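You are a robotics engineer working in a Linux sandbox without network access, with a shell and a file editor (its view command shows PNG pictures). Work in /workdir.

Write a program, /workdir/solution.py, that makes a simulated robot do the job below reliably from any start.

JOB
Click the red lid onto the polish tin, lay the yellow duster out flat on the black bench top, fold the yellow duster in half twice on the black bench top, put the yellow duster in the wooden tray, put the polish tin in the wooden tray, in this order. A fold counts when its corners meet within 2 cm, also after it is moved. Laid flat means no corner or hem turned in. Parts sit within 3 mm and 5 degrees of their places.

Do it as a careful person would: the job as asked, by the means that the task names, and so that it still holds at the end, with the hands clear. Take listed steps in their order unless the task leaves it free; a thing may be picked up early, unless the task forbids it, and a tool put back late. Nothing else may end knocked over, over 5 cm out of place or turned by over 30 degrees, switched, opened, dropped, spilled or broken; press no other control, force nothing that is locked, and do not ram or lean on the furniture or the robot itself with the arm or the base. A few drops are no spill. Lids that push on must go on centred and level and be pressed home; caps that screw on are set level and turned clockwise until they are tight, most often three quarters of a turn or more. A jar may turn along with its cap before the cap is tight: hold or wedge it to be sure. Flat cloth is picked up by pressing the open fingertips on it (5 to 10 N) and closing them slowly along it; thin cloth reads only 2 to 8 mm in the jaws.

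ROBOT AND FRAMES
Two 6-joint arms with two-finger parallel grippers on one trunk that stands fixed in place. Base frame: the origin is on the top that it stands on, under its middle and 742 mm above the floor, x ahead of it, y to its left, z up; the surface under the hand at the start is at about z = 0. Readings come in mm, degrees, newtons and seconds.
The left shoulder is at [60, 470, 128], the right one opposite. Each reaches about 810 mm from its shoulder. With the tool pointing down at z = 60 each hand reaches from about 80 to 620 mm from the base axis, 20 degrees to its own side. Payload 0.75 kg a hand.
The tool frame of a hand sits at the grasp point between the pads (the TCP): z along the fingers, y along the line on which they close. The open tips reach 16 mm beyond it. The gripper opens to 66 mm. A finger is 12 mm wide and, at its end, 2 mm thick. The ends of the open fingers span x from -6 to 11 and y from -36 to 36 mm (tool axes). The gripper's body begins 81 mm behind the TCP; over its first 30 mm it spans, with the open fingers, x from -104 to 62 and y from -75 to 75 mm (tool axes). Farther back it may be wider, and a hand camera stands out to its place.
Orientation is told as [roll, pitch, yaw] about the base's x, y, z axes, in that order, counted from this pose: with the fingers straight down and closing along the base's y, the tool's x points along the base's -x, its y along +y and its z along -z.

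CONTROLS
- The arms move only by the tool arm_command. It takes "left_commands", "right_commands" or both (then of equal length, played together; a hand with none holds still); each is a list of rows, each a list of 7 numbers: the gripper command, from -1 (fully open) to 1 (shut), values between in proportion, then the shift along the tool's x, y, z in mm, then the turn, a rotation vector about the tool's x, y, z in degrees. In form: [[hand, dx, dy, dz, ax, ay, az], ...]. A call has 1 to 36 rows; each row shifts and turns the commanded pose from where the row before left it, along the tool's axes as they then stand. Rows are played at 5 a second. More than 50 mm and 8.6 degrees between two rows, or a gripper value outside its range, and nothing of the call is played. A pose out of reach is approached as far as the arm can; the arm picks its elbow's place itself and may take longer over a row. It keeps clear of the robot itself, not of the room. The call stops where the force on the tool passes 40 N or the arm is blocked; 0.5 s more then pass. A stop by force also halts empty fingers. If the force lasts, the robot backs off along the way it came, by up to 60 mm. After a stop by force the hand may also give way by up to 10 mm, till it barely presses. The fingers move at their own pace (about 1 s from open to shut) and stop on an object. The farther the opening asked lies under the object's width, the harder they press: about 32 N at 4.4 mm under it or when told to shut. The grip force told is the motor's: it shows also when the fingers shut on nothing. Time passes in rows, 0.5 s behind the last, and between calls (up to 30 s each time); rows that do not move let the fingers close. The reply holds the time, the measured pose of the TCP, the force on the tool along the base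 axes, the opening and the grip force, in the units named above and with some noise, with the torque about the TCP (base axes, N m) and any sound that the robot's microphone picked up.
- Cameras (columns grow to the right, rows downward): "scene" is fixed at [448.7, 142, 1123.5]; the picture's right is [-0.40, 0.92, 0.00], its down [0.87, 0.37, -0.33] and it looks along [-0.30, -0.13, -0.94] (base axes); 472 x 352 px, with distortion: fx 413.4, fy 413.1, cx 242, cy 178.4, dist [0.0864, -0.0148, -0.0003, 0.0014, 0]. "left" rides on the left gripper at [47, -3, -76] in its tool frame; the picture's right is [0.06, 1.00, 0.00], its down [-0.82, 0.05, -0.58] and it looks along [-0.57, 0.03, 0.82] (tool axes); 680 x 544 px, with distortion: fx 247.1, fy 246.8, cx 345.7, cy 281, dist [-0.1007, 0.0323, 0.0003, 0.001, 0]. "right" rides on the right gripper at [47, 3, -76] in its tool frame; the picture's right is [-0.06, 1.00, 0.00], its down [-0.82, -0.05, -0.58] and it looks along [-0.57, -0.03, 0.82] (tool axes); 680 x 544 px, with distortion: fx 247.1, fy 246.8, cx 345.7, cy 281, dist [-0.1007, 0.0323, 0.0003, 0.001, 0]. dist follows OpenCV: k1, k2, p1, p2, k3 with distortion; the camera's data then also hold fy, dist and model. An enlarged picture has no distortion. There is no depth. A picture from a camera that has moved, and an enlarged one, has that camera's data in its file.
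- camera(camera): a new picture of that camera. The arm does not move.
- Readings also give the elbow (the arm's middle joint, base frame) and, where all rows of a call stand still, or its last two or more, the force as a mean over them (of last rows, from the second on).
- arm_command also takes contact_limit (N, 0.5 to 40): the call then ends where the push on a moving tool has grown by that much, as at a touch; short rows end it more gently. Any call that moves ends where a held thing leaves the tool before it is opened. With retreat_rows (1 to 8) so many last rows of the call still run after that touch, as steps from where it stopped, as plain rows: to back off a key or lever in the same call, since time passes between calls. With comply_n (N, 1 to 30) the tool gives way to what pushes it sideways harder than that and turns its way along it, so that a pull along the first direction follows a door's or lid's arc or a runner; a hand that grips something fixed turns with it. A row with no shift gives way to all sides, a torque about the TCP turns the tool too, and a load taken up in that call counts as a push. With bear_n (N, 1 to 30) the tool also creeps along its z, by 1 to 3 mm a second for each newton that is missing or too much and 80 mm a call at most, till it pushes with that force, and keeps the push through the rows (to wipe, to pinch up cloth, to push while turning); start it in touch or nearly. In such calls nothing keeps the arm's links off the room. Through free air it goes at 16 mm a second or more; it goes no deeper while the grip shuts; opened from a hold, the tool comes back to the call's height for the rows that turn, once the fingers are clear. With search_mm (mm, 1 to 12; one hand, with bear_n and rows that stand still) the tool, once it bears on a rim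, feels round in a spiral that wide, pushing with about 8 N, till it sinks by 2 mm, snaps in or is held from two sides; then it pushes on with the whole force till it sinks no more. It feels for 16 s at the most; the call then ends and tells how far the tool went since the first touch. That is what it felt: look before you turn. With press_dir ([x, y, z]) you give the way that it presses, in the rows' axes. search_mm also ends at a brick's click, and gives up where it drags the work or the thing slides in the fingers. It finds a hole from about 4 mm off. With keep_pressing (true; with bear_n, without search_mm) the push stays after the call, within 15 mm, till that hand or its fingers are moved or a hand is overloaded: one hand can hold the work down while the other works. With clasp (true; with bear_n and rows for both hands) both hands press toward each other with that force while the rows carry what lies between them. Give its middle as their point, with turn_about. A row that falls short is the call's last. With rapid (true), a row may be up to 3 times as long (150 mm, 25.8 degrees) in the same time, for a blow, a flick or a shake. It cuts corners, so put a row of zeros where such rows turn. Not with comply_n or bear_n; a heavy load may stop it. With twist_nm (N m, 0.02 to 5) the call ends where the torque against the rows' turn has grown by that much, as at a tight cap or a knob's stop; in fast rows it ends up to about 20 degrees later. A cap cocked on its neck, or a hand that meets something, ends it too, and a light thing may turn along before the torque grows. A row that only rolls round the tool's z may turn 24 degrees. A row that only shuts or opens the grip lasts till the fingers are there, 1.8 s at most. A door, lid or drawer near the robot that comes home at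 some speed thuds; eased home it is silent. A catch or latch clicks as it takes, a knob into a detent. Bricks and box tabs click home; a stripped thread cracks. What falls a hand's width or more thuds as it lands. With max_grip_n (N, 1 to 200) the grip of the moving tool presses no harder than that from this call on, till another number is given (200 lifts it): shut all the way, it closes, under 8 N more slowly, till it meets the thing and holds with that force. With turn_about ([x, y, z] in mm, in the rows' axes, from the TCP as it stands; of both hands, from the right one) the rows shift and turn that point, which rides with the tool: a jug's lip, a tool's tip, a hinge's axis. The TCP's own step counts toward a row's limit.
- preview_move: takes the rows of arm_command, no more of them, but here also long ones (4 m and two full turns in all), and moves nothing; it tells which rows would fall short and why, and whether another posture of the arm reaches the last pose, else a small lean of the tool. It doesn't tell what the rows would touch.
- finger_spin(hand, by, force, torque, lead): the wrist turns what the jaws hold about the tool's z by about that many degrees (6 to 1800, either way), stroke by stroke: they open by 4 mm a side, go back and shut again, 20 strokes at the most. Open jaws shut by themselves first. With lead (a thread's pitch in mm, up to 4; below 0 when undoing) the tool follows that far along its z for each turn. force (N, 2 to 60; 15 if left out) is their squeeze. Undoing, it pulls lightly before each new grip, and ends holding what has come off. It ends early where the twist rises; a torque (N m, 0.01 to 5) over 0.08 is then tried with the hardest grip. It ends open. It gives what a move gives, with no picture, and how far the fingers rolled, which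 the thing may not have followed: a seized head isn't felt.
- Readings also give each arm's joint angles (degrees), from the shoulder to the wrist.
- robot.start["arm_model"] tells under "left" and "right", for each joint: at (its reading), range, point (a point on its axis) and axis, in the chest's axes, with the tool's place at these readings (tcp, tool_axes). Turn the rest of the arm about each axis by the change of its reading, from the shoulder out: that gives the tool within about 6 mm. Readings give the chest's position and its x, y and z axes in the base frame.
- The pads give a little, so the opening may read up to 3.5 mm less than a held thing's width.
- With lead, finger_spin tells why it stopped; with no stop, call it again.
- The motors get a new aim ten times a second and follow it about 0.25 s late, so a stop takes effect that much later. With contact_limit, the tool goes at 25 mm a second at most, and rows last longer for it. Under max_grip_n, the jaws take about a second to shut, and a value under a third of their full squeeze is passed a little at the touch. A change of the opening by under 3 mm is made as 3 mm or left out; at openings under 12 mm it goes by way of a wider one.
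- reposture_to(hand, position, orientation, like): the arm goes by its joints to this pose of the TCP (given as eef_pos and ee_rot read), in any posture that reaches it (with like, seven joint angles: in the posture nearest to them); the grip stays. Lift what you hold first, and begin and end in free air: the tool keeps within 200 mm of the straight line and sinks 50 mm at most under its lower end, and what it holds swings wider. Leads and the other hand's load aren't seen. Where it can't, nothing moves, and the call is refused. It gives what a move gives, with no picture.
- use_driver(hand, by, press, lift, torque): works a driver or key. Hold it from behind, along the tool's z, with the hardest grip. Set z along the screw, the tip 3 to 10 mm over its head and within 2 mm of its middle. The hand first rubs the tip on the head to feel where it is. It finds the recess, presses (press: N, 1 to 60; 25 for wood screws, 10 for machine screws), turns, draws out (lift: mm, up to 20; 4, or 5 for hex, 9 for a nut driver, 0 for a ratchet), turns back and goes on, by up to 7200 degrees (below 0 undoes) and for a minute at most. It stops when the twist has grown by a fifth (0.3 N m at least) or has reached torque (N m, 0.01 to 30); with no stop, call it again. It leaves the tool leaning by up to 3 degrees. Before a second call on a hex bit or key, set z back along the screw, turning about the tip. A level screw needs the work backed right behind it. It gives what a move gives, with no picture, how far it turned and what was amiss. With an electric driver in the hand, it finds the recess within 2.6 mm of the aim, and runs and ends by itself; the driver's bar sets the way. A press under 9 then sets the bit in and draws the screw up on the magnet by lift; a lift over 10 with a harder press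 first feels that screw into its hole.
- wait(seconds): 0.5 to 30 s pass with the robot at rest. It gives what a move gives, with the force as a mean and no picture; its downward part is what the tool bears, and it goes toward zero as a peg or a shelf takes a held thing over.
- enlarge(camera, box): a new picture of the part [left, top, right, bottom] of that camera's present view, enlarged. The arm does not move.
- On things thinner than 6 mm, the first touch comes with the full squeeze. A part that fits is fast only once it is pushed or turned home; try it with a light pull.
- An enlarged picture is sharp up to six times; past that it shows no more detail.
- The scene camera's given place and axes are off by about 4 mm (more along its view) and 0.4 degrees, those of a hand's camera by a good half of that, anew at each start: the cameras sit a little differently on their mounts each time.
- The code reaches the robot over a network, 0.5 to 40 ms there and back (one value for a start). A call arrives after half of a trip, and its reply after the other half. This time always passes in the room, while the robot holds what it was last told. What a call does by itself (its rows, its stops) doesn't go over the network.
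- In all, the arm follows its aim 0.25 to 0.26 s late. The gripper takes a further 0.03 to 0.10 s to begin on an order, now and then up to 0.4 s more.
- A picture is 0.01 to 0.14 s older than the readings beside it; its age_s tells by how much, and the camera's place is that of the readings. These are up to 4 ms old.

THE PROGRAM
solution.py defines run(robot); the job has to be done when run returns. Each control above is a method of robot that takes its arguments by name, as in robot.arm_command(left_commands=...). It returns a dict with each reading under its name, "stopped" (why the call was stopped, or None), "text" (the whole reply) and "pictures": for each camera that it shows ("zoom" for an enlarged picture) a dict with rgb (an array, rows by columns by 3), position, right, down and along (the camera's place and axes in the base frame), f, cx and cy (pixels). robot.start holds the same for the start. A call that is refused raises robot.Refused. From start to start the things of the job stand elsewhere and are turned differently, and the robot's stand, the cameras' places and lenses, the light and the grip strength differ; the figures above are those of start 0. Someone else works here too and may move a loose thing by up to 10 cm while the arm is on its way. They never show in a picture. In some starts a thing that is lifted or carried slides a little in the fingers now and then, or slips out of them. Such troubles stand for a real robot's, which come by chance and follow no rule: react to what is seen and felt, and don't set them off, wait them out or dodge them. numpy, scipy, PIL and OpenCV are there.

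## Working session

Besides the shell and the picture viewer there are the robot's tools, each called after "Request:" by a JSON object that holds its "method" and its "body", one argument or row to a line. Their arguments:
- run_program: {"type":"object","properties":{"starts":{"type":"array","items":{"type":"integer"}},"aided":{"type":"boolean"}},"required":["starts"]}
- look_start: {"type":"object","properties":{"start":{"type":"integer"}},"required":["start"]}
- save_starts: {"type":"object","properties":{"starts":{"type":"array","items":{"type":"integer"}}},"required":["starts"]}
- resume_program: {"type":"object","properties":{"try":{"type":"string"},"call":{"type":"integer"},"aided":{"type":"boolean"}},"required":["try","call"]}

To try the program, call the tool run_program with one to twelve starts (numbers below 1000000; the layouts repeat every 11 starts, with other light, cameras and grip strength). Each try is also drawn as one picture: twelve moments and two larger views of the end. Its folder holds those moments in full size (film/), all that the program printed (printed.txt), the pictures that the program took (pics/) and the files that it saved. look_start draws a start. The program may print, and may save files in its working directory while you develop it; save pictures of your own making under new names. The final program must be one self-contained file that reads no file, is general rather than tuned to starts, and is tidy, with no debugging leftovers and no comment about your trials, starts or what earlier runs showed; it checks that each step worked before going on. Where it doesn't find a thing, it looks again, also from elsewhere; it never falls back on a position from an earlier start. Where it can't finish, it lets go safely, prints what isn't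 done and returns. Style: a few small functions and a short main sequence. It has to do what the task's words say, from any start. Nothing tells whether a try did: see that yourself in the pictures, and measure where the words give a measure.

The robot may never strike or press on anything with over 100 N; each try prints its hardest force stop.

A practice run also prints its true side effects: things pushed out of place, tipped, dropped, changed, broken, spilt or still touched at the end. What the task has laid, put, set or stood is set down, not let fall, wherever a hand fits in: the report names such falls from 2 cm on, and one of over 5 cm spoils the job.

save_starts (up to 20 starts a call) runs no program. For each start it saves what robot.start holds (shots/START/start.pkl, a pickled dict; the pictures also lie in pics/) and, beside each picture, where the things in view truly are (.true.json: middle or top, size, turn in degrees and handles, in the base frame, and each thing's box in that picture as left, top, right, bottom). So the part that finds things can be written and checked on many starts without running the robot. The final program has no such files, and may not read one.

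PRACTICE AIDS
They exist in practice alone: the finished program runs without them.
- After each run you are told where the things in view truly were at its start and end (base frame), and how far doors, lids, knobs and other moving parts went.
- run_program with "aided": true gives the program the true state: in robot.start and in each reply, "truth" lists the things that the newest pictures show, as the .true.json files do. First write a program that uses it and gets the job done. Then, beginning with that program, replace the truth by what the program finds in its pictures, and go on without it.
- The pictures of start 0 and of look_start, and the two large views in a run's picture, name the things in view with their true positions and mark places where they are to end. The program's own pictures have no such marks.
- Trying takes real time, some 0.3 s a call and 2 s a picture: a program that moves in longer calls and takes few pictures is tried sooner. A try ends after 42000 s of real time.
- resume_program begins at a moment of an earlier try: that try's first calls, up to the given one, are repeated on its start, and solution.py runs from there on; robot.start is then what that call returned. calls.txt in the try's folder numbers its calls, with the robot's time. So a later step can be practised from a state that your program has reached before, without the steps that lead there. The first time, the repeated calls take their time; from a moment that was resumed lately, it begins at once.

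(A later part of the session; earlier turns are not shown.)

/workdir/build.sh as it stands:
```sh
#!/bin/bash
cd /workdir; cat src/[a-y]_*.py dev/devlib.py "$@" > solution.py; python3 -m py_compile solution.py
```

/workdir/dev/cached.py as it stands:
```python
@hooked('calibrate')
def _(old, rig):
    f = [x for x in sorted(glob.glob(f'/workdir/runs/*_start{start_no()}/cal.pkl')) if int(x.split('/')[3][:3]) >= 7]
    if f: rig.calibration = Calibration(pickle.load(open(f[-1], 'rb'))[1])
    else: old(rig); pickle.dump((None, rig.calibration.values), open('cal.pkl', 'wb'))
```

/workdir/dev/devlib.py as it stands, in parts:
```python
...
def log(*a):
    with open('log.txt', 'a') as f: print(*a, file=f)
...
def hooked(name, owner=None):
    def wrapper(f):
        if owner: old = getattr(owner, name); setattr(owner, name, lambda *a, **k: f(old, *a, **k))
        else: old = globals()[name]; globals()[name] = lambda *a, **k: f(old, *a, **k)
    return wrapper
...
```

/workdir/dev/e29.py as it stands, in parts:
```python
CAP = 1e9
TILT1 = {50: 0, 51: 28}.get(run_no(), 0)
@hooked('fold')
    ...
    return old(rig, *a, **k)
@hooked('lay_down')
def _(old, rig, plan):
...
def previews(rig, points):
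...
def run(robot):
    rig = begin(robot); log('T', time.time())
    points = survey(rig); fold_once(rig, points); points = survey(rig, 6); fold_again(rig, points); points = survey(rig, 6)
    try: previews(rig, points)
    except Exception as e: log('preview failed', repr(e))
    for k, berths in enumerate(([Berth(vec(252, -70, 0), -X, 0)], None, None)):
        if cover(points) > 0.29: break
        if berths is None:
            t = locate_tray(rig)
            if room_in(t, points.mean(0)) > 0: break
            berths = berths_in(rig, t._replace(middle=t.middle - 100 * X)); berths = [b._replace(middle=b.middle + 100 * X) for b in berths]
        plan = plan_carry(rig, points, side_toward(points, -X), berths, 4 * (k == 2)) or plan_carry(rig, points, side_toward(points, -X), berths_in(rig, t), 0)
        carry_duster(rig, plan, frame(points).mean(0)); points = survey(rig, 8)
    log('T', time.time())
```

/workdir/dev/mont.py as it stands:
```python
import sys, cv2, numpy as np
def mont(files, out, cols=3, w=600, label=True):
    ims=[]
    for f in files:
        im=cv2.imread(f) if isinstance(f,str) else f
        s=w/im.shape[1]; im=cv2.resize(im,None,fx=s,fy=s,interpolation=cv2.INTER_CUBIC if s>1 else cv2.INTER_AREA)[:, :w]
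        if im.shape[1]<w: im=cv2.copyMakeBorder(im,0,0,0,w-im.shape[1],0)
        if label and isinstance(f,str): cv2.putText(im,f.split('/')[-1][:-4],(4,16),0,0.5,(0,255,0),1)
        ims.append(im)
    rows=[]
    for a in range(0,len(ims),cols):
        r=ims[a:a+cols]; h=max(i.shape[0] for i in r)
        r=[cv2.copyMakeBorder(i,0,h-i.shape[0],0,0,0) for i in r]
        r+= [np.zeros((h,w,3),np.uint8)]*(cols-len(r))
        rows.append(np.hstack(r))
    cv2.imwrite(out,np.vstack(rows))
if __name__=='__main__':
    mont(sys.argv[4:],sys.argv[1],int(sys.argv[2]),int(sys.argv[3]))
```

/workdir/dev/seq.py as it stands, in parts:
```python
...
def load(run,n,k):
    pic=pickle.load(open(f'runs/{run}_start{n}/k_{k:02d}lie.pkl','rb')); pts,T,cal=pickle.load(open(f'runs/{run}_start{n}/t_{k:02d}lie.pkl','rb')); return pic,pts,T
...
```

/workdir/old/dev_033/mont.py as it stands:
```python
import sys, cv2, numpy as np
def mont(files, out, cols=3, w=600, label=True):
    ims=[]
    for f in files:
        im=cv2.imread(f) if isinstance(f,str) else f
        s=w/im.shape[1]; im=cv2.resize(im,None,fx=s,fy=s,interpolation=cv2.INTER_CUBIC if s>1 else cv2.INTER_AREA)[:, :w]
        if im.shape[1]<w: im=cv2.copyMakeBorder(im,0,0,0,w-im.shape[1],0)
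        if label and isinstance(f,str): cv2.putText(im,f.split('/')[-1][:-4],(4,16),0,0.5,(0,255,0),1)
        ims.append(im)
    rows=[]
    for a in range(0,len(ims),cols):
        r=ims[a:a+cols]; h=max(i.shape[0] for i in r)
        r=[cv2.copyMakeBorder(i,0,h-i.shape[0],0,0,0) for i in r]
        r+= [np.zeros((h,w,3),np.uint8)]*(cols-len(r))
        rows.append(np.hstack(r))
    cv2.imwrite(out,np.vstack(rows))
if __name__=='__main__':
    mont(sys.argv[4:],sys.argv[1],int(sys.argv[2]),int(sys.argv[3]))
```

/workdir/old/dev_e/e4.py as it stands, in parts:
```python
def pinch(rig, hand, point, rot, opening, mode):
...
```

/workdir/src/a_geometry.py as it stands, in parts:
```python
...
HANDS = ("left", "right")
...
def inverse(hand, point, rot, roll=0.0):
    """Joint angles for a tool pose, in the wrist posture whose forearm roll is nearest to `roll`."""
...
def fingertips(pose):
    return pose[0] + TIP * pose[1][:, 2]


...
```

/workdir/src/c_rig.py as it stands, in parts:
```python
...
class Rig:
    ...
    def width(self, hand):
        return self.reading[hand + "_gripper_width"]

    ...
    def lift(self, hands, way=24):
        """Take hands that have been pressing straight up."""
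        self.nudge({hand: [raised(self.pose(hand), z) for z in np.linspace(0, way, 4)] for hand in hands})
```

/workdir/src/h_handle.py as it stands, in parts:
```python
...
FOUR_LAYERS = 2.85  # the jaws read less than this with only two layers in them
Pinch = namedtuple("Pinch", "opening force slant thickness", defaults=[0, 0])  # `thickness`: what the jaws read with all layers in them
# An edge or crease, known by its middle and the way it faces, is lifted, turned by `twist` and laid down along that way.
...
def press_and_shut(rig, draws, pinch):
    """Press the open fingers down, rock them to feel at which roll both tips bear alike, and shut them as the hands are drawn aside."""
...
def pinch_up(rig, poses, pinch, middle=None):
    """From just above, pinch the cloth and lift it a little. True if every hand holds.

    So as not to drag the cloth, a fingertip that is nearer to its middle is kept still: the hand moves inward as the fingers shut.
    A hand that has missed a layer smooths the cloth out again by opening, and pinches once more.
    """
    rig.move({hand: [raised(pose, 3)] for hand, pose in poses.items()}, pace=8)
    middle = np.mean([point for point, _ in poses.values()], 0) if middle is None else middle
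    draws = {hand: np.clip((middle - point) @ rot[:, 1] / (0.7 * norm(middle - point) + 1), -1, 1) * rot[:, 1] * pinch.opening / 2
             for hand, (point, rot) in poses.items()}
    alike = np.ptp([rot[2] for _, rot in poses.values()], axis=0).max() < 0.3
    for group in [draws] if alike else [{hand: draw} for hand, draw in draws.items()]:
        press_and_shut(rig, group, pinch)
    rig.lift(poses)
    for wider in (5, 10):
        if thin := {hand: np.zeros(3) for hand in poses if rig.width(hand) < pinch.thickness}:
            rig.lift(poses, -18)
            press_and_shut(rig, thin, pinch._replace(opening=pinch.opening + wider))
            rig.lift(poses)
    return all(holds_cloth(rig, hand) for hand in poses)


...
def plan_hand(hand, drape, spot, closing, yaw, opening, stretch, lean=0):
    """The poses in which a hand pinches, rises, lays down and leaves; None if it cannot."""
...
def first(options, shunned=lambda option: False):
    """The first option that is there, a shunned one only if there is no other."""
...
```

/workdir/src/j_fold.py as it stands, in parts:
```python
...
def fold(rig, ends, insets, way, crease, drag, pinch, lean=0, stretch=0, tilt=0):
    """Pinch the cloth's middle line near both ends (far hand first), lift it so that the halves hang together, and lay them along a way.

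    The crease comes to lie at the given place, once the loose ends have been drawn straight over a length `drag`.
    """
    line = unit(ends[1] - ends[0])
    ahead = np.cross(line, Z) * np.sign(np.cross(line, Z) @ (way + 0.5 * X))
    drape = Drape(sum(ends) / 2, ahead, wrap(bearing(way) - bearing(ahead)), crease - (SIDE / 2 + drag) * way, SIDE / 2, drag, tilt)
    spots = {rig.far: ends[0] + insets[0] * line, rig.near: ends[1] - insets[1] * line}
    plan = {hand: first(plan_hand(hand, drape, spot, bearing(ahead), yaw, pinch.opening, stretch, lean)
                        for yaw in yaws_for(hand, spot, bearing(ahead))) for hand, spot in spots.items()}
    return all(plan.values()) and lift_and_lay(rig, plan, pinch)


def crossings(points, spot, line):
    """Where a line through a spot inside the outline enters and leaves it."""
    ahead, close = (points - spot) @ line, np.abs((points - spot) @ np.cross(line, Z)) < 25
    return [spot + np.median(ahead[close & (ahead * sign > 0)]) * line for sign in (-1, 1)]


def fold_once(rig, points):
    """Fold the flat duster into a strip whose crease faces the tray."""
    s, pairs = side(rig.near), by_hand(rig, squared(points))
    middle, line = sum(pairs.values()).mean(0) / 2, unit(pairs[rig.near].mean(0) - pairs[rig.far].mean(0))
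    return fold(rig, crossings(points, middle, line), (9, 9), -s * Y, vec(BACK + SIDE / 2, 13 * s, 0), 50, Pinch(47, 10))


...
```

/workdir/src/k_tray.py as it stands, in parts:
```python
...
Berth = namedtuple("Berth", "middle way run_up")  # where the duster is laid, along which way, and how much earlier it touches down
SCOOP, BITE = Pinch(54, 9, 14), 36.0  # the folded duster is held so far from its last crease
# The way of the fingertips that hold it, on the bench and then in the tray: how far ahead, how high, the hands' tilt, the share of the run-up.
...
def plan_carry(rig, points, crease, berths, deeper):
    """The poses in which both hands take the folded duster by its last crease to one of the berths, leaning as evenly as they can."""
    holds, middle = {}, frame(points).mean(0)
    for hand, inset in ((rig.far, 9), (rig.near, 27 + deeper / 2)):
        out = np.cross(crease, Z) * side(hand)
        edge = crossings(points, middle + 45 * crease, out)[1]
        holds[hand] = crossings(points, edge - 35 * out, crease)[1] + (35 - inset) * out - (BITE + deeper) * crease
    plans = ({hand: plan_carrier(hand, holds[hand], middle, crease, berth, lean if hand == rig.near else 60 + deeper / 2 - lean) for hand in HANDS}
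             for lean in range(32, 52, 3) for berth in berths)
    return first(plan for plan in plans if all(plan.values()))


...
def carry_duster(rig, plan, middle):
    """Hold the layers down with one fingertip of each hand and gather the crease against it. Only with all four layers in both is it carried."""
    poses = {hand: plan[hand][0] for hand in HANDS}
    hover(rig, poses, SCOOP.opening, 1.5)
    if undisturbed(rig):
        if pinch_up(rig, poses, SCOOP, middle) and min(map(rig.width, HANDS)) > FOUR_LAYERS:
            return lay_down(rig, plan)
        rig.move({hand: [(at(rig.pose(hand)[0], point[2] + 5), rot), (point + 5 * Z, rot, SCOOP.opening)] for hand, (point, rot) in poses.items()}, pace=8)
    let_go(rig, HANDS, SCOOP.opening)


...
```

View /tmp/m.png

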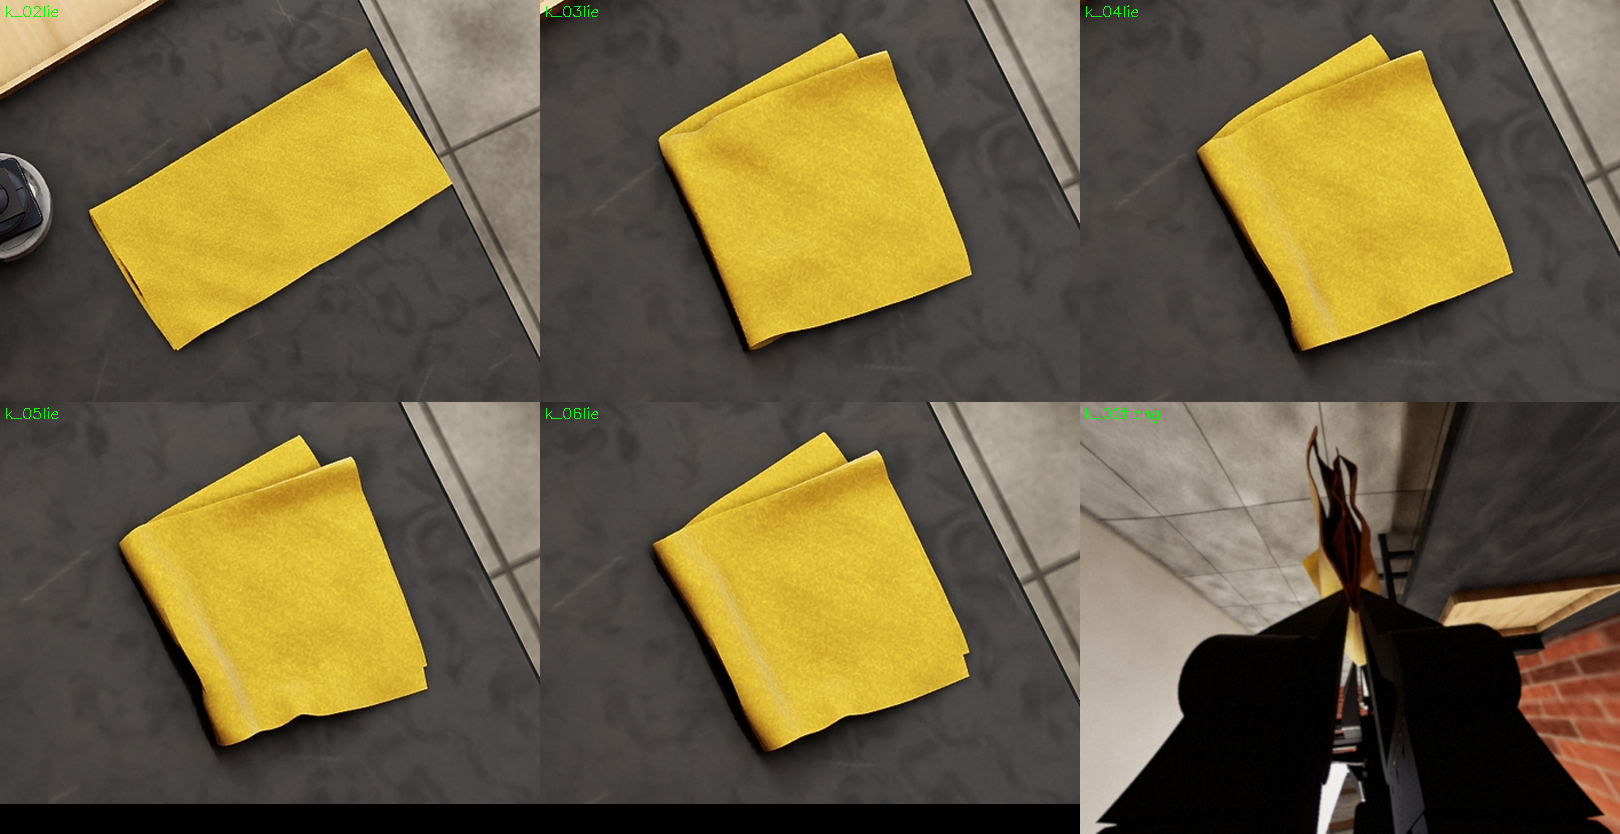

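```bash
cd /workdir && python3 - <<'E'
p='src/k_tray.py'; s=open(p).read()
s=s.replace("((rig.far, 9), (rig.near, 27 + deeper / 2))","((rig.far, 16 + deeper / 4), (rig.near, 23 + deeper / 2))")
s=s.replace("edge = crossings(points, middle + 45 * crease, out)[1]","edge = crossings(points, crossings(points, middle, crease)[1] - 32 * crease, out)[1]")
s=s.replace("60 + deeper / 2 - lean","62 + deeper / 2 - lean")
s=s.replace("min(map(rig.width, HANDS)) > FOUR_LAYERS","rig.width(rig.near) > FOUR_LAYERS")
s=s.replace("Only with all four layers in both is it carried.","It is carried only if no open layer is missed.")
s=s.replace("BITE = Pinch(54, 9, 14), 36.0","BITE = Pinch(52, 9, 14), 34.0")
open(p,'w').write(s)
p='src/h_handle.py'; s=open(p).read()
s=s.replace('''        if thin := {hand: np.zeros(3) for hand in poses if rig.width(hand) < pinch.thickness}:
            rig.lift(poses, -18)
            press_and_shut(rig, thin, pinch._replace(opening=pinch.opening + wider))
''','''        if rig.width(rig.near) < pinch.thickness:
            rig.lift(poses, -18)
            press_and_shut(rig, {rig.near: np.zeros(3)}, pinch._replace(opening=pinch.opening + wider))
''').replace("    A hand that has missed a layer smooths the cloth out again by opening, and pinches once more.","    Where the near hand has missed an open layer, it smooths the cloth out again by opening, and pinches once more.")
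s=s.replace("# `thickness`: what the jaws read with all layers in them","# `thickness`: the least that the near hand's jaws must read")
open(p,'w').write(s)
p='src/j_fold.py'; s=open(p).read()
s=s.replace("50, Pinch(47, 10))","50, Pinch(47, 10), tilt=28)")
s=s.replace('''    plan = {hand: first(plan_hand(hand, drape, spot, bearing(ahead), yaw, pinch.opening, stretch, lean)
                        for yaw in yaws_for(hand, spot, bearing(ahead))) for hand, spot in spots.items()}''','''    plan = {hand: first(plan_hand(hand, drape._replace(tilt=share * tilt), spot, bearing(ahead), yaw, pinch.opening, stretch, lean)
                        for share in (1, 0.5, 0) for yaw in yaws_for(hand, spot, bearing(ahead))) for hand, spot in spots.items()}''').replace("SIDE / 2, drag, tilt)","SIDE / 2, drag)")
open(p,'w').write(s)
p='dev/e29.py'; s=open(p).read()
s=s[s.index("@hooked('lay_down')"):]
s=s.replace('''    try: previews(rig, points)
    except Exception as e: log('preview failed', repr(e))
''','')
open(p,'w').write('CAP = 1e9\n'+s)
E
python3 /tmp/feas.py 0 | cut -c1-130; python3 /tmp/feas.py 8 | cut -c1-40
cat > /tmp/f1.py <<'E'
import glob,pickle
src=''.join(open(f).read() for f in sorted(glob.glob('/workdir/src/[a-y]_*.py'))); exec(src)
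np.set_printoptions(precision=0,suppress=True,linewidth=200)
rig=type('R',(),dict(near='right',far='left'))
def lift_and_lay(rig,plan,pinch):
    for h in plan:
        print(h)
        for p in [plan[h][0]]+plan[h][1][-1:]+plan[h][2]+plan[h][3]: print('  ',fingertips(p[:2]),np.round(p[1][:,2]*100),round(bearing(p[1][:,1])),inverse(h,*p[:2]))
fold_once(rig,pickle.load(open('/workdir/runs/051_start100/t_01lie.pkl','rb'))[0])
E
python3 /tmp/f1.py
```

```text
(218, 224, 6) 0.3s lean 35 hold -65.0 -4.0 pinch [ 183. -117.   14.] [180. -15.  13.] end [154. 162.  25.] [154. 265.  23.] q [arr
(145, 232, 7) 0.4s lean 38 hold -26.0 -15.0 pinch [ 183. -116.   14.] [180. -14.  12.] end [128. 163.  25.] [116. 265.  23.] q [ar
(203, 213, -4) 0.0s lean 32 hold -25.0 3.0 pinch [ 183. -118.   13.] [180. -15.  13.] end [170. 168.  24.] [188. 269.  24.] q [arr
(78, 219, 5) 0.3s lean 41 hold 15.0 9.0 pinch [ 183. -116.   15.] [180. -13.  11.] end [ 86. 179.  26.] [ 99. 281.  22.] q [array(
(213, 179, -5) 0.0s lean 32 hold -26.0 3.0 pinch [ 183. -118.   13.] [180. -15.  13.] end [184. 134.  24.] [193. 236.  24.] q [arr
(188, 237, 17) 0.6s lean 41 hold -63.0 9.0 pinch [ 183. -116.   15.] [180. -13.  11.] end [129. 176.  26.] [121. 279.  22.] q [arr
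(73, 220, 1) 0.2s lean 41 hold 15.0 9.0 pinch [ 183. -116.   15.] [180. -13.  11.] end [ 78. 179.  26.] [ 98. 280.  22.] q [array(
(235, -248, -7) 0.5s lean 44 hold -63.0 10.0 pinch [180. 110.  15.] [184.   7.  11.] end [ 167. -199.   26.] [ 176. -302.   22.] q
(132, 213, 5) 0.1s lean 35 hold -26.0 4.0 pinch [ 183. -117.   14.] [180. -15.  13.] end [111. 164.  25.] [102. 266.  23.] q [arra
(206, 222, 14) 0.4s lean 38 hold -64.0 8.0 pinch [ 183. -116.   14.] [180. -14.  12.] end [144. 164.  25.] [141. 266.  23.] q [arr
(189, 247, 9) 0.4s lean 41 hold -65.0 -3.0 pinch [ 183. -116.   15.] [180. -13.  11.] end [128. 184.  26.] [123. 286.  22.] q [arr
(218, 224, 6) 0.3s lean 35 hold -56.0 6.
(145, 232, 7) 0.3s lean 41 hold -18.0 -1
(203, 213, -4) 0.0s lean 32 hold -18.0 -
(78, 219, 5) 0.4s lean 44 hold 23.0 8.0 
(213, 179, -5) 0.0s lean 32 hold -18.0 4
(188, 237, 17) 0.9s lean 44 hold -55.0 8
(73, 220, 1) 0.3s lean 41 hold 22.0 8.0 
(235, -248, -7) 0.9s lean 47 hold -55.0 
(132, 213, 5) 0.0s lean 32 hold -18.0 -1
(206, 222, 14) 0.4s lean 38 hold -56.0 7
(189, 247, 9) 0.6s lean 44 hold -57.0 -2
left
   [234. -22.   0.] [   0.    0. -100.] -2 [-71.  40.  69.   0.  70.  21.]
   [  85. -248.  172.] [  3. -74. -67.] 89 [-88.  47.  38.   0.  47. -88.]
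   [  85. -208.  134.] [  2. -55. -83.] 90 [-88.  47.  38.  -0.  61. -88.]
   [  84. -154.  113.] [  1. -33. -94.] 90 [-88.  45.  42.  -0.  74. -88.]
   [  83. -102.   60.] [ -5. -33. -94.] 90 [-86.  33.  73.  -5.  55. -84.]
   [ 82. -81.  21.] [-10. -38. -92.] 90 [-85.  30.  87. -12.  41. -75.]
   [ 82. -63.  17.] [-12. -40. -91.] 90 [-84.  27.  93. -15.  37. -72.]
   [ 83. -41.  19.] [ -7. -57. -82.] 90 [-84.  20. 110. -26.  17. -61.]
   [ 83. -25.  15.] [ -7. -27. -96.] 90 [-85.  25.  96.  -8.  44. -80.]
   [83. -9. 13.] [ -7.  -9. -99.] 90 [-85.  28.  89.  -5.  58. -83.]
   [84. -2. 31.] [  -4.   -6. -100.] 90 [-86.  26.  88.  -3.  62. -85.]
   [84. -1. 87.] [   0.    0. -100.] 90 [-87.  25.  79.   0.  76. -87.]
right
   [ 225. -320.    0.] [   0.    0. -100.] 178 [ 42.  -8. 145.   0.  44. -46.]
   [ 382. -235.  163.] [   0.    0. -100.] -90 [  36.    8.   89.    0.   83. -144.]
   [ 382. -200.  129.] [  -0.  -10. -100.] -90 [  42.   16.   85.   -4.   83. -137.]
   [ 382. -151.  111.] [ -0. -19. -98.] -90 [  48.   26.   73.   -7.   89. -131.]
   [ 382. -103.   60.] [ -0. -38. -92.] -90 [  54.   45.   52.  -13.  101. -126.]
   [382. -83.  22.] [ -0. -47. -88.] -90 [  57.   58.   37.  -16.  109. -125.]
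   [383. -62.  17.] [  9. -37. -93.] -90 [  58.   54.   44.  -16.   98. -123.]
   [384. -36.  16.] [ 12. -31. -94.] -89 [  59.   57.   38.  -15.   98. -123.]
   [383. -23.  14.] [  8. -18. -98.] -90 [  58.   53.   44.   -9.   90. -122.]
   [382.  -9.  13.] [  -0.  -10. -100.] -90 [  56.   55.   39.   -3.   90. -124.]
   [382.  -1.  30.] [   0.    0. -100.] -90 [  56.   51.   44.    0.   85. -124.]
   [382.   0.  88.] [   4.    6. -100.] -90 [  56.   45.   43.    0.   87. -124.]
```

```bash
cd /workdir && ./build.sh dev/full.py && python3 dev/fake.py 18 | tail -3;  ./build.sh dev/cached.py dev/full.py dev/e29.py
```

```text
time 242 calls 137 left 4
```

Request:
{"method": "resume_program", "body": {
  "try": "043_start100",
  "call": 208,
  "aided": true
}}

```text
start 100: the program ran to its end; ended at 405 s after 98 calls; force stops 0; side effects: none; picture: runs/052_start100/film.png
truly, at the start (base frame, mm): polish tin middle [333.0, -314.0, 18.0], turned 115.0 degrees; polish tin lid middle [255.0, -461.0, 7.0], turned 87.0 degrees; yellow duster middle [-141.0, -60.0, 23.0], its own corners [[-80.0, -84.0, 1.0], [-99.0, 50.0, 2.0], [-107.0, -101.0, 10.0], [-190.0, -172.0, 1.0]], 22% lying open; black bench top top [90.0, 0.0, 0.0], turned 90.0 degrees; wooden tray top [145.0, 232.0, 6.0], turned 97.0 degrees; wooden tray middle [145.0, 232.0, 14.0], turned 97.0 degrees
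truly, at the end (base frame, mm): polish tin middle [281.0, -534.0, 18.0], turned 85.0 degrees; polish tin lid middle [281.0, -534.0, 33.0], turned 85.0 degrees; yellow duster middle [223.0, 244.0, 14.0], its own corners [[284.0, 167.0, 9.0], [302.0, 171.0, 12.0], [320.0, 217.0, 38.0], [319.0, 209.0, 38.0]], 27% lying open; black bench top top [90.0, 0.0, 0.0], turned 90.0 degrees; wooden tray top [145.0, 232.0, 6.0], turned 97.0 degrees; wooden tray middle [145.0, 232.0, 14.0], turned 97.0 degrees
```

```bash
cd /workdir && cat runs/052_start100/log.txt
```

```text
T 1798810539.526493
   duster LIE 1 t=274 cover=0.998 sides=[309.7 310.6 301.5 308.6] frame=[319.1 316.9] [[71, -323, 1], [79, -11, 1], [394, -18, 2], [386, -321, 6]] open 0.98 top 9.0 pairs 312 all 444 xy 444
> fold_once t=274 .
   pinch t=295 (47, 10, 0, 0) True left at [233.7 -22.5] closing -2 lean 0 w=2.7 right at [ 224.6 -319.7] closing 178 lean 0 w=2.5
   duster hang w=[2.7, 2.5] [[389, -223, 21], [82, -259, 38], [81, -250, 28], [383, -223, 20]] open 0.11 top 181.0 pairs 13 all 310 xy 309
< fold_once True
   duster LIE 2 t=311 cover=0.507 sides=[314.5 154.4 310.8 152.7] frame=[320.8 158.6] [[407, -163, 3], [96, -192, 2], [93, -190, 1], [399, -159, 1]] open 0.51 top 15.0 pairs 9 all 315 xy 315
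> fold_again t=311 .
   shut t=329 46 {'left': 2.0, 'right': 3.5}
   pinch t=331 (46, 21, 28, 2.85) True left at [234.3 -44.7] closing 5 lean 30 w=2.0 right at [ 245.4 -159.9] closing -175 lean 30 w=3.5
   duster hang w=[2.0, 3.5] [[533, -143, 22], [512, -141, 27], [517, -148, 22], [531, -139, 21]] open 0.1 top 177.0 pairs 10 all 22 xy 21
< fold_again True
   duster LIE 3 t=345 cover=0.245 sides=[142.2 150.4 154.5 157.4] frame=[157.4 164.7] [[342, -129, 5], [330, -137, 3], [335, -135, 3], [340, -129, 4]] open 0.26 top 26.0 pairs 5 all 15 xy 14
   pinch t=360 (52, 9, 14, 0) True left at [186.7 -15.9] closing 3 lean 31 w=3.6 right at [ 191.2 -112.2] closing -177 lean 32 w=3.6
   duster up w=[3.6, 3.6] [[344, -130, 5], [332, -140, 3], [339, -137, 3], [344, -131, 4]] open 0.22 top 35.0 pairs 8 all 16 xy 16
   duster hang w=[3.4, 3.6] [[398, -146, 38], [388, -143, 26], [385, -153, 36], [395, -145, 36]] open 0.07 top 182.0 pairs 14 all 16 xy 15
   duster hangs w=[3.4, 3.6] [[398, -146, 38], [388, -143, 26], [385, -153, 36], [395, -145, 36]] open 0.07 top 182.0 pairs 14 all 16 xy 15
   duster down w=[3.5, 3.6] [[346, -143, 5], [344, -149, 1], [343, -151, 3], [346, -145, 4]] open 0.22 top 33.0 pairs 3 all 9 xy 9
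   down t=367 left tip=[218.  -20.4  18.5] z=[0.06, -0.5, -0.86] F=[0.8, -0.9, 2.5] w=3.5 q=[-71.2  22.3 104.8 -11.7  22.6  37.9] 
   down t=367 right tip=[ 217.8 -118.8   20.4] z=[0.06, 0.53, -0.85] F=[-0.1, 1.5, 2.9] w=3.6 q=[ 56.7   3.4 133.5  50.   19.8 -75.9] 
   duster LIE 4 t=373 cover=0.248 sides=[150.5 148.9 161.9 147.8] frame=[164.2 157.5] [[346, -144, 5], [343, -149, 1], [342, -152, 3], [345, -146, 4]] open 0.26 top 15.0 pairs 4 all 9 xy 9
   tray [142. 230.   0.] 6 [145.0, 232.0, 14.0]
   pinch t=390 (52, 9, 14, 0) True left at [201.8 -16.4] closing -3 lean 22 w=5.0 right at [ 197.6 -113.6] closing 177 lean 41 w=10.5
   duster up w=[5.0, 10.5] [[344, -137, 6], [350, -139, 2], [349, -142, 3], [351, -133, 4]] open 0.22 top 32.0 pairs 8 all 9 xy 9
   duster hang w=[4.9, 10.4] [[387, 156, 55], [368, 164, 31], [385, 186, 22], [394, 194, 21]] open 0.09 top 197.0 pairs 32 all 51 xy 40
   duster hangs w=[4.9, 10.4] [[387, 156, 55], [368, 164, 31], [385, 186, 22], [394, 194, 21]] open 0.09 top 197.0 pairs 32 all 51 xy 40
   duster down w=[4.9, 10.5] [[289, 171, 9], [305, 172, 11], [323, 219, 38], [322, 211, 38]] open 0.25 top 42.0 pairs 16 all 66 xy 59
   down t=398 left tip=[165.1 288.1  24.2] z=[0.02, -0.36, -0.93] F=[1.7, 0.5, 2.8] w=4.9 q=[-48.7 -26.8 158.4 -19.8  32.4  72.1] 
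   down t=398 right tip=[158.8 188.5  18.7] z=[0.12, 0.64, -0.76] F=[-0.8, 0.9, 3.0] w=10.5 q=[80.3 43.9 69.3  1.2 26.5 -3.6] 
   duster LIE 5 t=405 cover=0.264 sides=[149.  148.7 156.4 156.3] frame=[185.2 169.9] [[284, 167, 9], [302, 171, 12], [320, 217, 38], [319, 209, 38]] open 0.27 top 40.0 pairs 19 all 68 xy 62
   tray [142. 230.   0.] 6 [145.0, 232.0, 14.0]
T 1798811706.9542882
```

```bash
cd /workdir && python3 dev/mont.py /tmp/m.png 4 430 runs/052_start100/k_03{lie,hangs,hang}.png runs/052_start100/k_04{lie,up,hangs,hang,down}.png runs/052_start100/k_05lie.png
```

```text
(no output)
```

View /tmp/m.png

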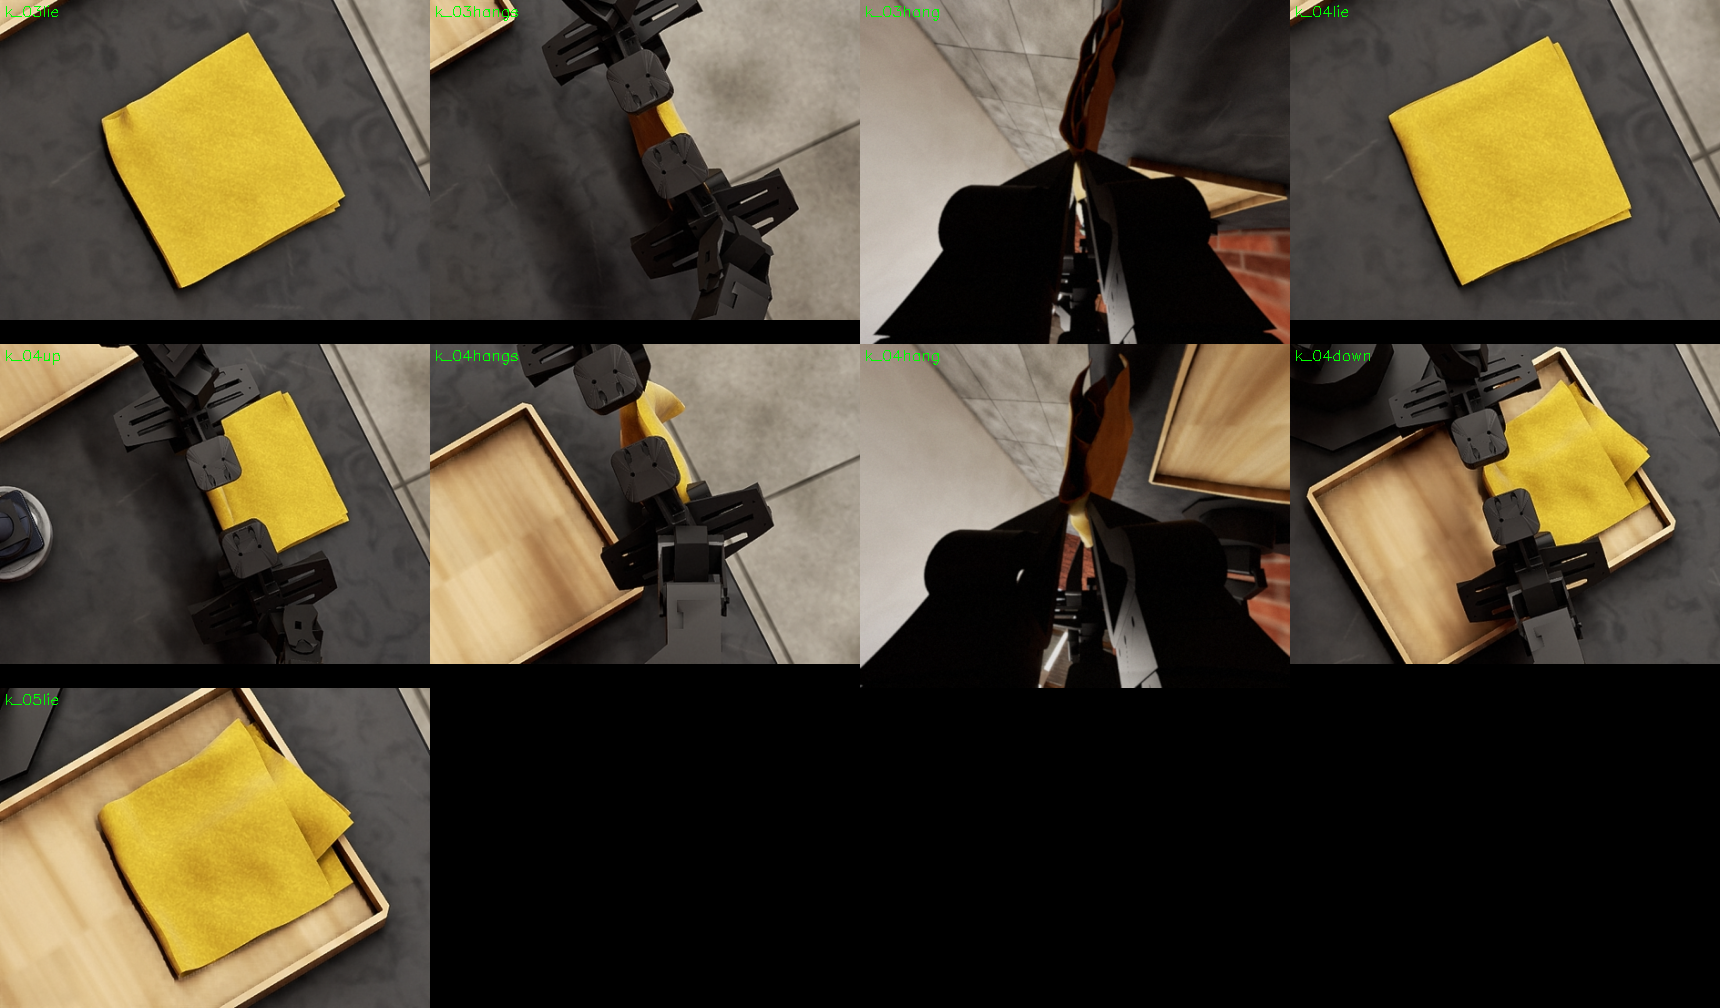

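```bash
cd /workdir; ls src dev; wc -l src/*.py; cat src/k_tray.py
```

```text
dev:
ba.py
cached.py
caltest.py
camerr.py
devlib.py
devlib_cached.py
e18.py
e19.py
e20.py
e21.py
e22.py
e23.py
e24.py
e25.py
e26.py
e27.py
e28.py
e29.py
ed.py
fake.py
fake2.py
fake3.py
fake4.py
fit.py
fr.py
full.py
lib0.py
mont.py
o1.py
o10.py
o11.py
o12.py
o13.py
o14.py
o15.py
o16.py
o17.py
o18.py
o19.py
o2.py
o20.py
o21.py
o22.py
o23.py
o24.py
o25.py
o26.py
o27.py
o28.py
o29.py
o3.py
o30.py
o31.py
o32.py
o33.py
o34.py
o4.py
o5.py
o6.py
o7.py
o8.py
o9.py
seq.py
t1.py

src:
a_geometry.py
b_calib.py
c_rig.py
d_setup.py
e_find.py
f_tin.py
g_shape.py
h_handle.py
i_flatten.py
j_fold.py
k_tray.py
l_main.py
  241 src/a_geometry.py
  124 src/b_calib.py
  141 src/c_rig.py
   63 src/d_setup.py
  103 src/e_find.py
  156 src/f_tin.py
  135 src/g_shape.py
  171 src/h_handle.py
  210 src/i_flatten.py
   63 src/j_fold.py
  119 src/k_tray.py
   38 src/l_main.py
 1564 total


# ---------------------------------------------------------------- the tray

FLOOR, INNER = 6.0, vec(153, 113)  # the height of the tray's floor, and half its inner length and width
Tray = namedtuple("Tray", "middle length across")  # `length` points ahead, `across` away from where the duster is folded
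Berth = namedtuple("Berth", "middle way run_up")  # where the duster is laid, along which way, and how much earlier it touches down
SCOOP, BITE = Pinch(52, 9, 14), 34.0  # the folded duster is held so far from its last crease
# The way of the fingertips that hold it, on the bench and then in the tray: how far ahead, how high, the hands' tilt, the share of the run-up.
ASCENT = (SCOOP.opening / 2, 7, 6, 0), (0, 45, 6, 0), (-14, 110, 6, 0), (-20, 170, 10, 0)
DESCENT = (-169, 166, 20, 1), (-169, 142, 20, 1), (-139, 118, 20, 1), (-109, 103, 20, 1), (-73, 76, 16, 0.5), (-36, 41, 10, 0), (-12, 18, 6, 0), (0, 12, 3, 0)
RELEASE = (12, 12, 0, 0), (25, 12, 0, 0), (28, 30, 0, 0), (28, 90, 0, 0)


def locate_tray(rig):
    park(rig)
    middle, angle = search(rig, find_tray, "tray")
    length = heading(angle) * np.sign(heading(angle)[0])
    return Tray(middle, length, np.cross(length, Z) * side(rig.near))


def room_in(tray, points):
    """How far the outermost of the points lies inside the tray's walls."""
    return (INNER - np.abs((points - tray.middle) @ np.column_stack([tray.length, tray.across]))).min()


def side_toward(points, way):
    """The way in which that side of a square outline faces which is turned most nearly to a given way."""
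    box = frame(points)
    return max(unit(box - np.roll(box, 1, 0)), key=lambda normal: normal @ way)


def slide(rig, hand, start, goal):
    """Press the open fingers on the folded duster and slide it to a goal. True if it was still there."""
    rot, steps = aim(outward(hand, goal)), int(norm(goal - start) / 12) + 2
    path = [tipped(start + share * (goal - start) + 4 * Z, rot) for share in np.r_[0, 0, 0, 0, np.linspace(0, 1, steps), 1, 1]]
    if not (reachable(hand, *path[0]) and reachable(hand, *path[-1])):
        raise Trouble("the folded duster is out of reach")
    hover(rig, {hand: raised(path[0], 8)}, WIDEST, 6)
    there = undisturbed(rig)
    if there:
        rig.move({hand: [path[0]]}, pace=8)
        rig.nudge({hand: path}, bear_n=5)
    rig.lift([hand], 60)
    return there


def plan_carrier(hand, hold, middle, crease, berth, lean):
    """The poses in which a hand gathers up its end of the crease, rises, lays the duster in a berth and leaves; None if it cannot."""
    end = berth.middle + turn(wrap(bearing(berth.way) - bearing(crease)) * Z) @ (hold - middle)
    poses = [reaching(hand, place + (ahead - share * berth.run_up) * way + z * Z, yaw, (yaw,), (lean,), None, tilt * np.cross(Z, way))
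             for place, way, course in ((hold, crease, ASCENT), (end, berth.way, DESCENT + RELEASE))
             for yaw in [bearing(way) + 90 * side(hand)] for ahead, z, tilt, share in course]
    if not all(poses) or min(norm((backed(pose, TOOL)[0] - SHOULDER[hand])[:2]) for pose in poses) < 105:
        return None
    return poses[0], poses[1:len(ASCENT) + 1], poses[len(ASCENT) + 1:-4], [(*pose, width) for pose, width in zip(poses[-4:], (30, 56, 56, 56))]


def plan_carry(rig, points, crease, berths, deeper):
    """The poses in which both hands take the folded duster by its last crease to one of the berths, leaning as evenly as they can."""
    holds, middle = {}, frame(points).mean(0)
    for hand, inset in ((rig.far, 16 + deeper / 4), (rig.near, 23 + deeper / 2)):
        out = np.cross(crease, Z) * side(hand)
        edge = crossings(points, crossings(points, middle, crease)[1] - 32 * crease, out)[1]
        holds[hand] = crossings(points, edge - 35 * out, crease)[1] + (35 - inset) * out - (BITE + deeper) * crease
    plans = ({hand: plan_carrier(hand, holds[hand], middle, crease, berth, lean if hand == rig.near else 62 + deeper / 2 - lean) for hand in HANDS}
             for lean in range(32, 52, 3) for berth in berths)
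    return first(plan for plan in plans if all(plan.values()))


def berths_in(rig, tray):
    """Berths that leave one end of the tray free. Where the tray stands far back, the loose ends are drawn in over its front rim."""
    places = ((58, 30),) if tray.middle[0] < 110 else ((20, 0), (-20, 0))
    return [Berth(at(tray.middle + along * tray.length - aside * tray.across, FLOOR), turn(angle * side(rig.near) * Z) @ -tray.length, run_up)
            for along, run_up in places for aside, angle in ((0, 0), (10, 0), (5, 6), (20, 0), (13, 6), (0, -6), (6, 12))]


def carry_duster(rig, plan, middle):
    """Hold the layers down with one fingertip of each hand and gather the crease against it. It is carried only if no open layer is missed."""
    poses = {hand: plan[hand][0] for hand in HANDS}
    hover(rig, poses, SCOOP.opening, 1.5)
    if undisturbed(rig):
        if pinch_up(rig, poses, SCOOP, middle) and rig.width(rig.near) > FOUR_LAYERS:
            return lay_down(rig, plan)
        rig.move({hand: [(at(rig.pose(hand)[0], point[2] + 5), rot), (point + 5 * Z, rot, SCOOP.opening)] for hand, (point, rot) in poses.items()}, pace=8)
    let_go(rig, HANDS, SCOOP.opening)


def put_in_tray(rig, points):
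    """Lay the folded duster into the tray with both hands. True if it lies there, still folded."""
    crease = -X
    for attempt in range(7):
        tray, middle, crease = locate_tray(rig), frame(points).mean(0), side_toward(points, crease)
        if room_in(tray, points) > -3:
            return True
        if room_in(tray, middle) > 30:
            slide(rig, rig.far, at(middle, FLOOR), at(tray.middle + 35 * tray.length, FLOOR))
        elif plan := plan_carry(rig, points, crease, berths_in(rig, tray), 4 * (attempt % 3)):
            carry_duster(rig, plan, middle)
        else:
            slide(rig, rig.near, middle, vec(250, 70 * side(rig.near), 0))
        points = survey(rig, 10)
        if not is_packet(points, 3 + leniency(rig)):
            break
    return False


def pack_tin(rig):
    """Stand the tin in the free end of the tray; the near hand first passes it to where the far one can reach it."""
    for _ in range(8):
        tray, tin, points = locate_tray(rig), find_tin(rig), survey(rig, 10)
        if room_in(tray, tin) > 22:
            return
        if norm((tin - SHOULDER[rig.far])[:2]) < 565:
            places = [tray.middle + along * tray.length + across * tray.across for along in (-108, 108) for across in (-45, 0, 45)]
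            move_tin(rig, rig.far, tin, at(min(places, key=lambda place: depth(points, place)), FLOOR), 44)
        else:
            move_tin(rig, rig.near, tin, vec(260, 25 * side(rig.near), 0), 12)
    raise Trouble("the tin is not in the tray")
```

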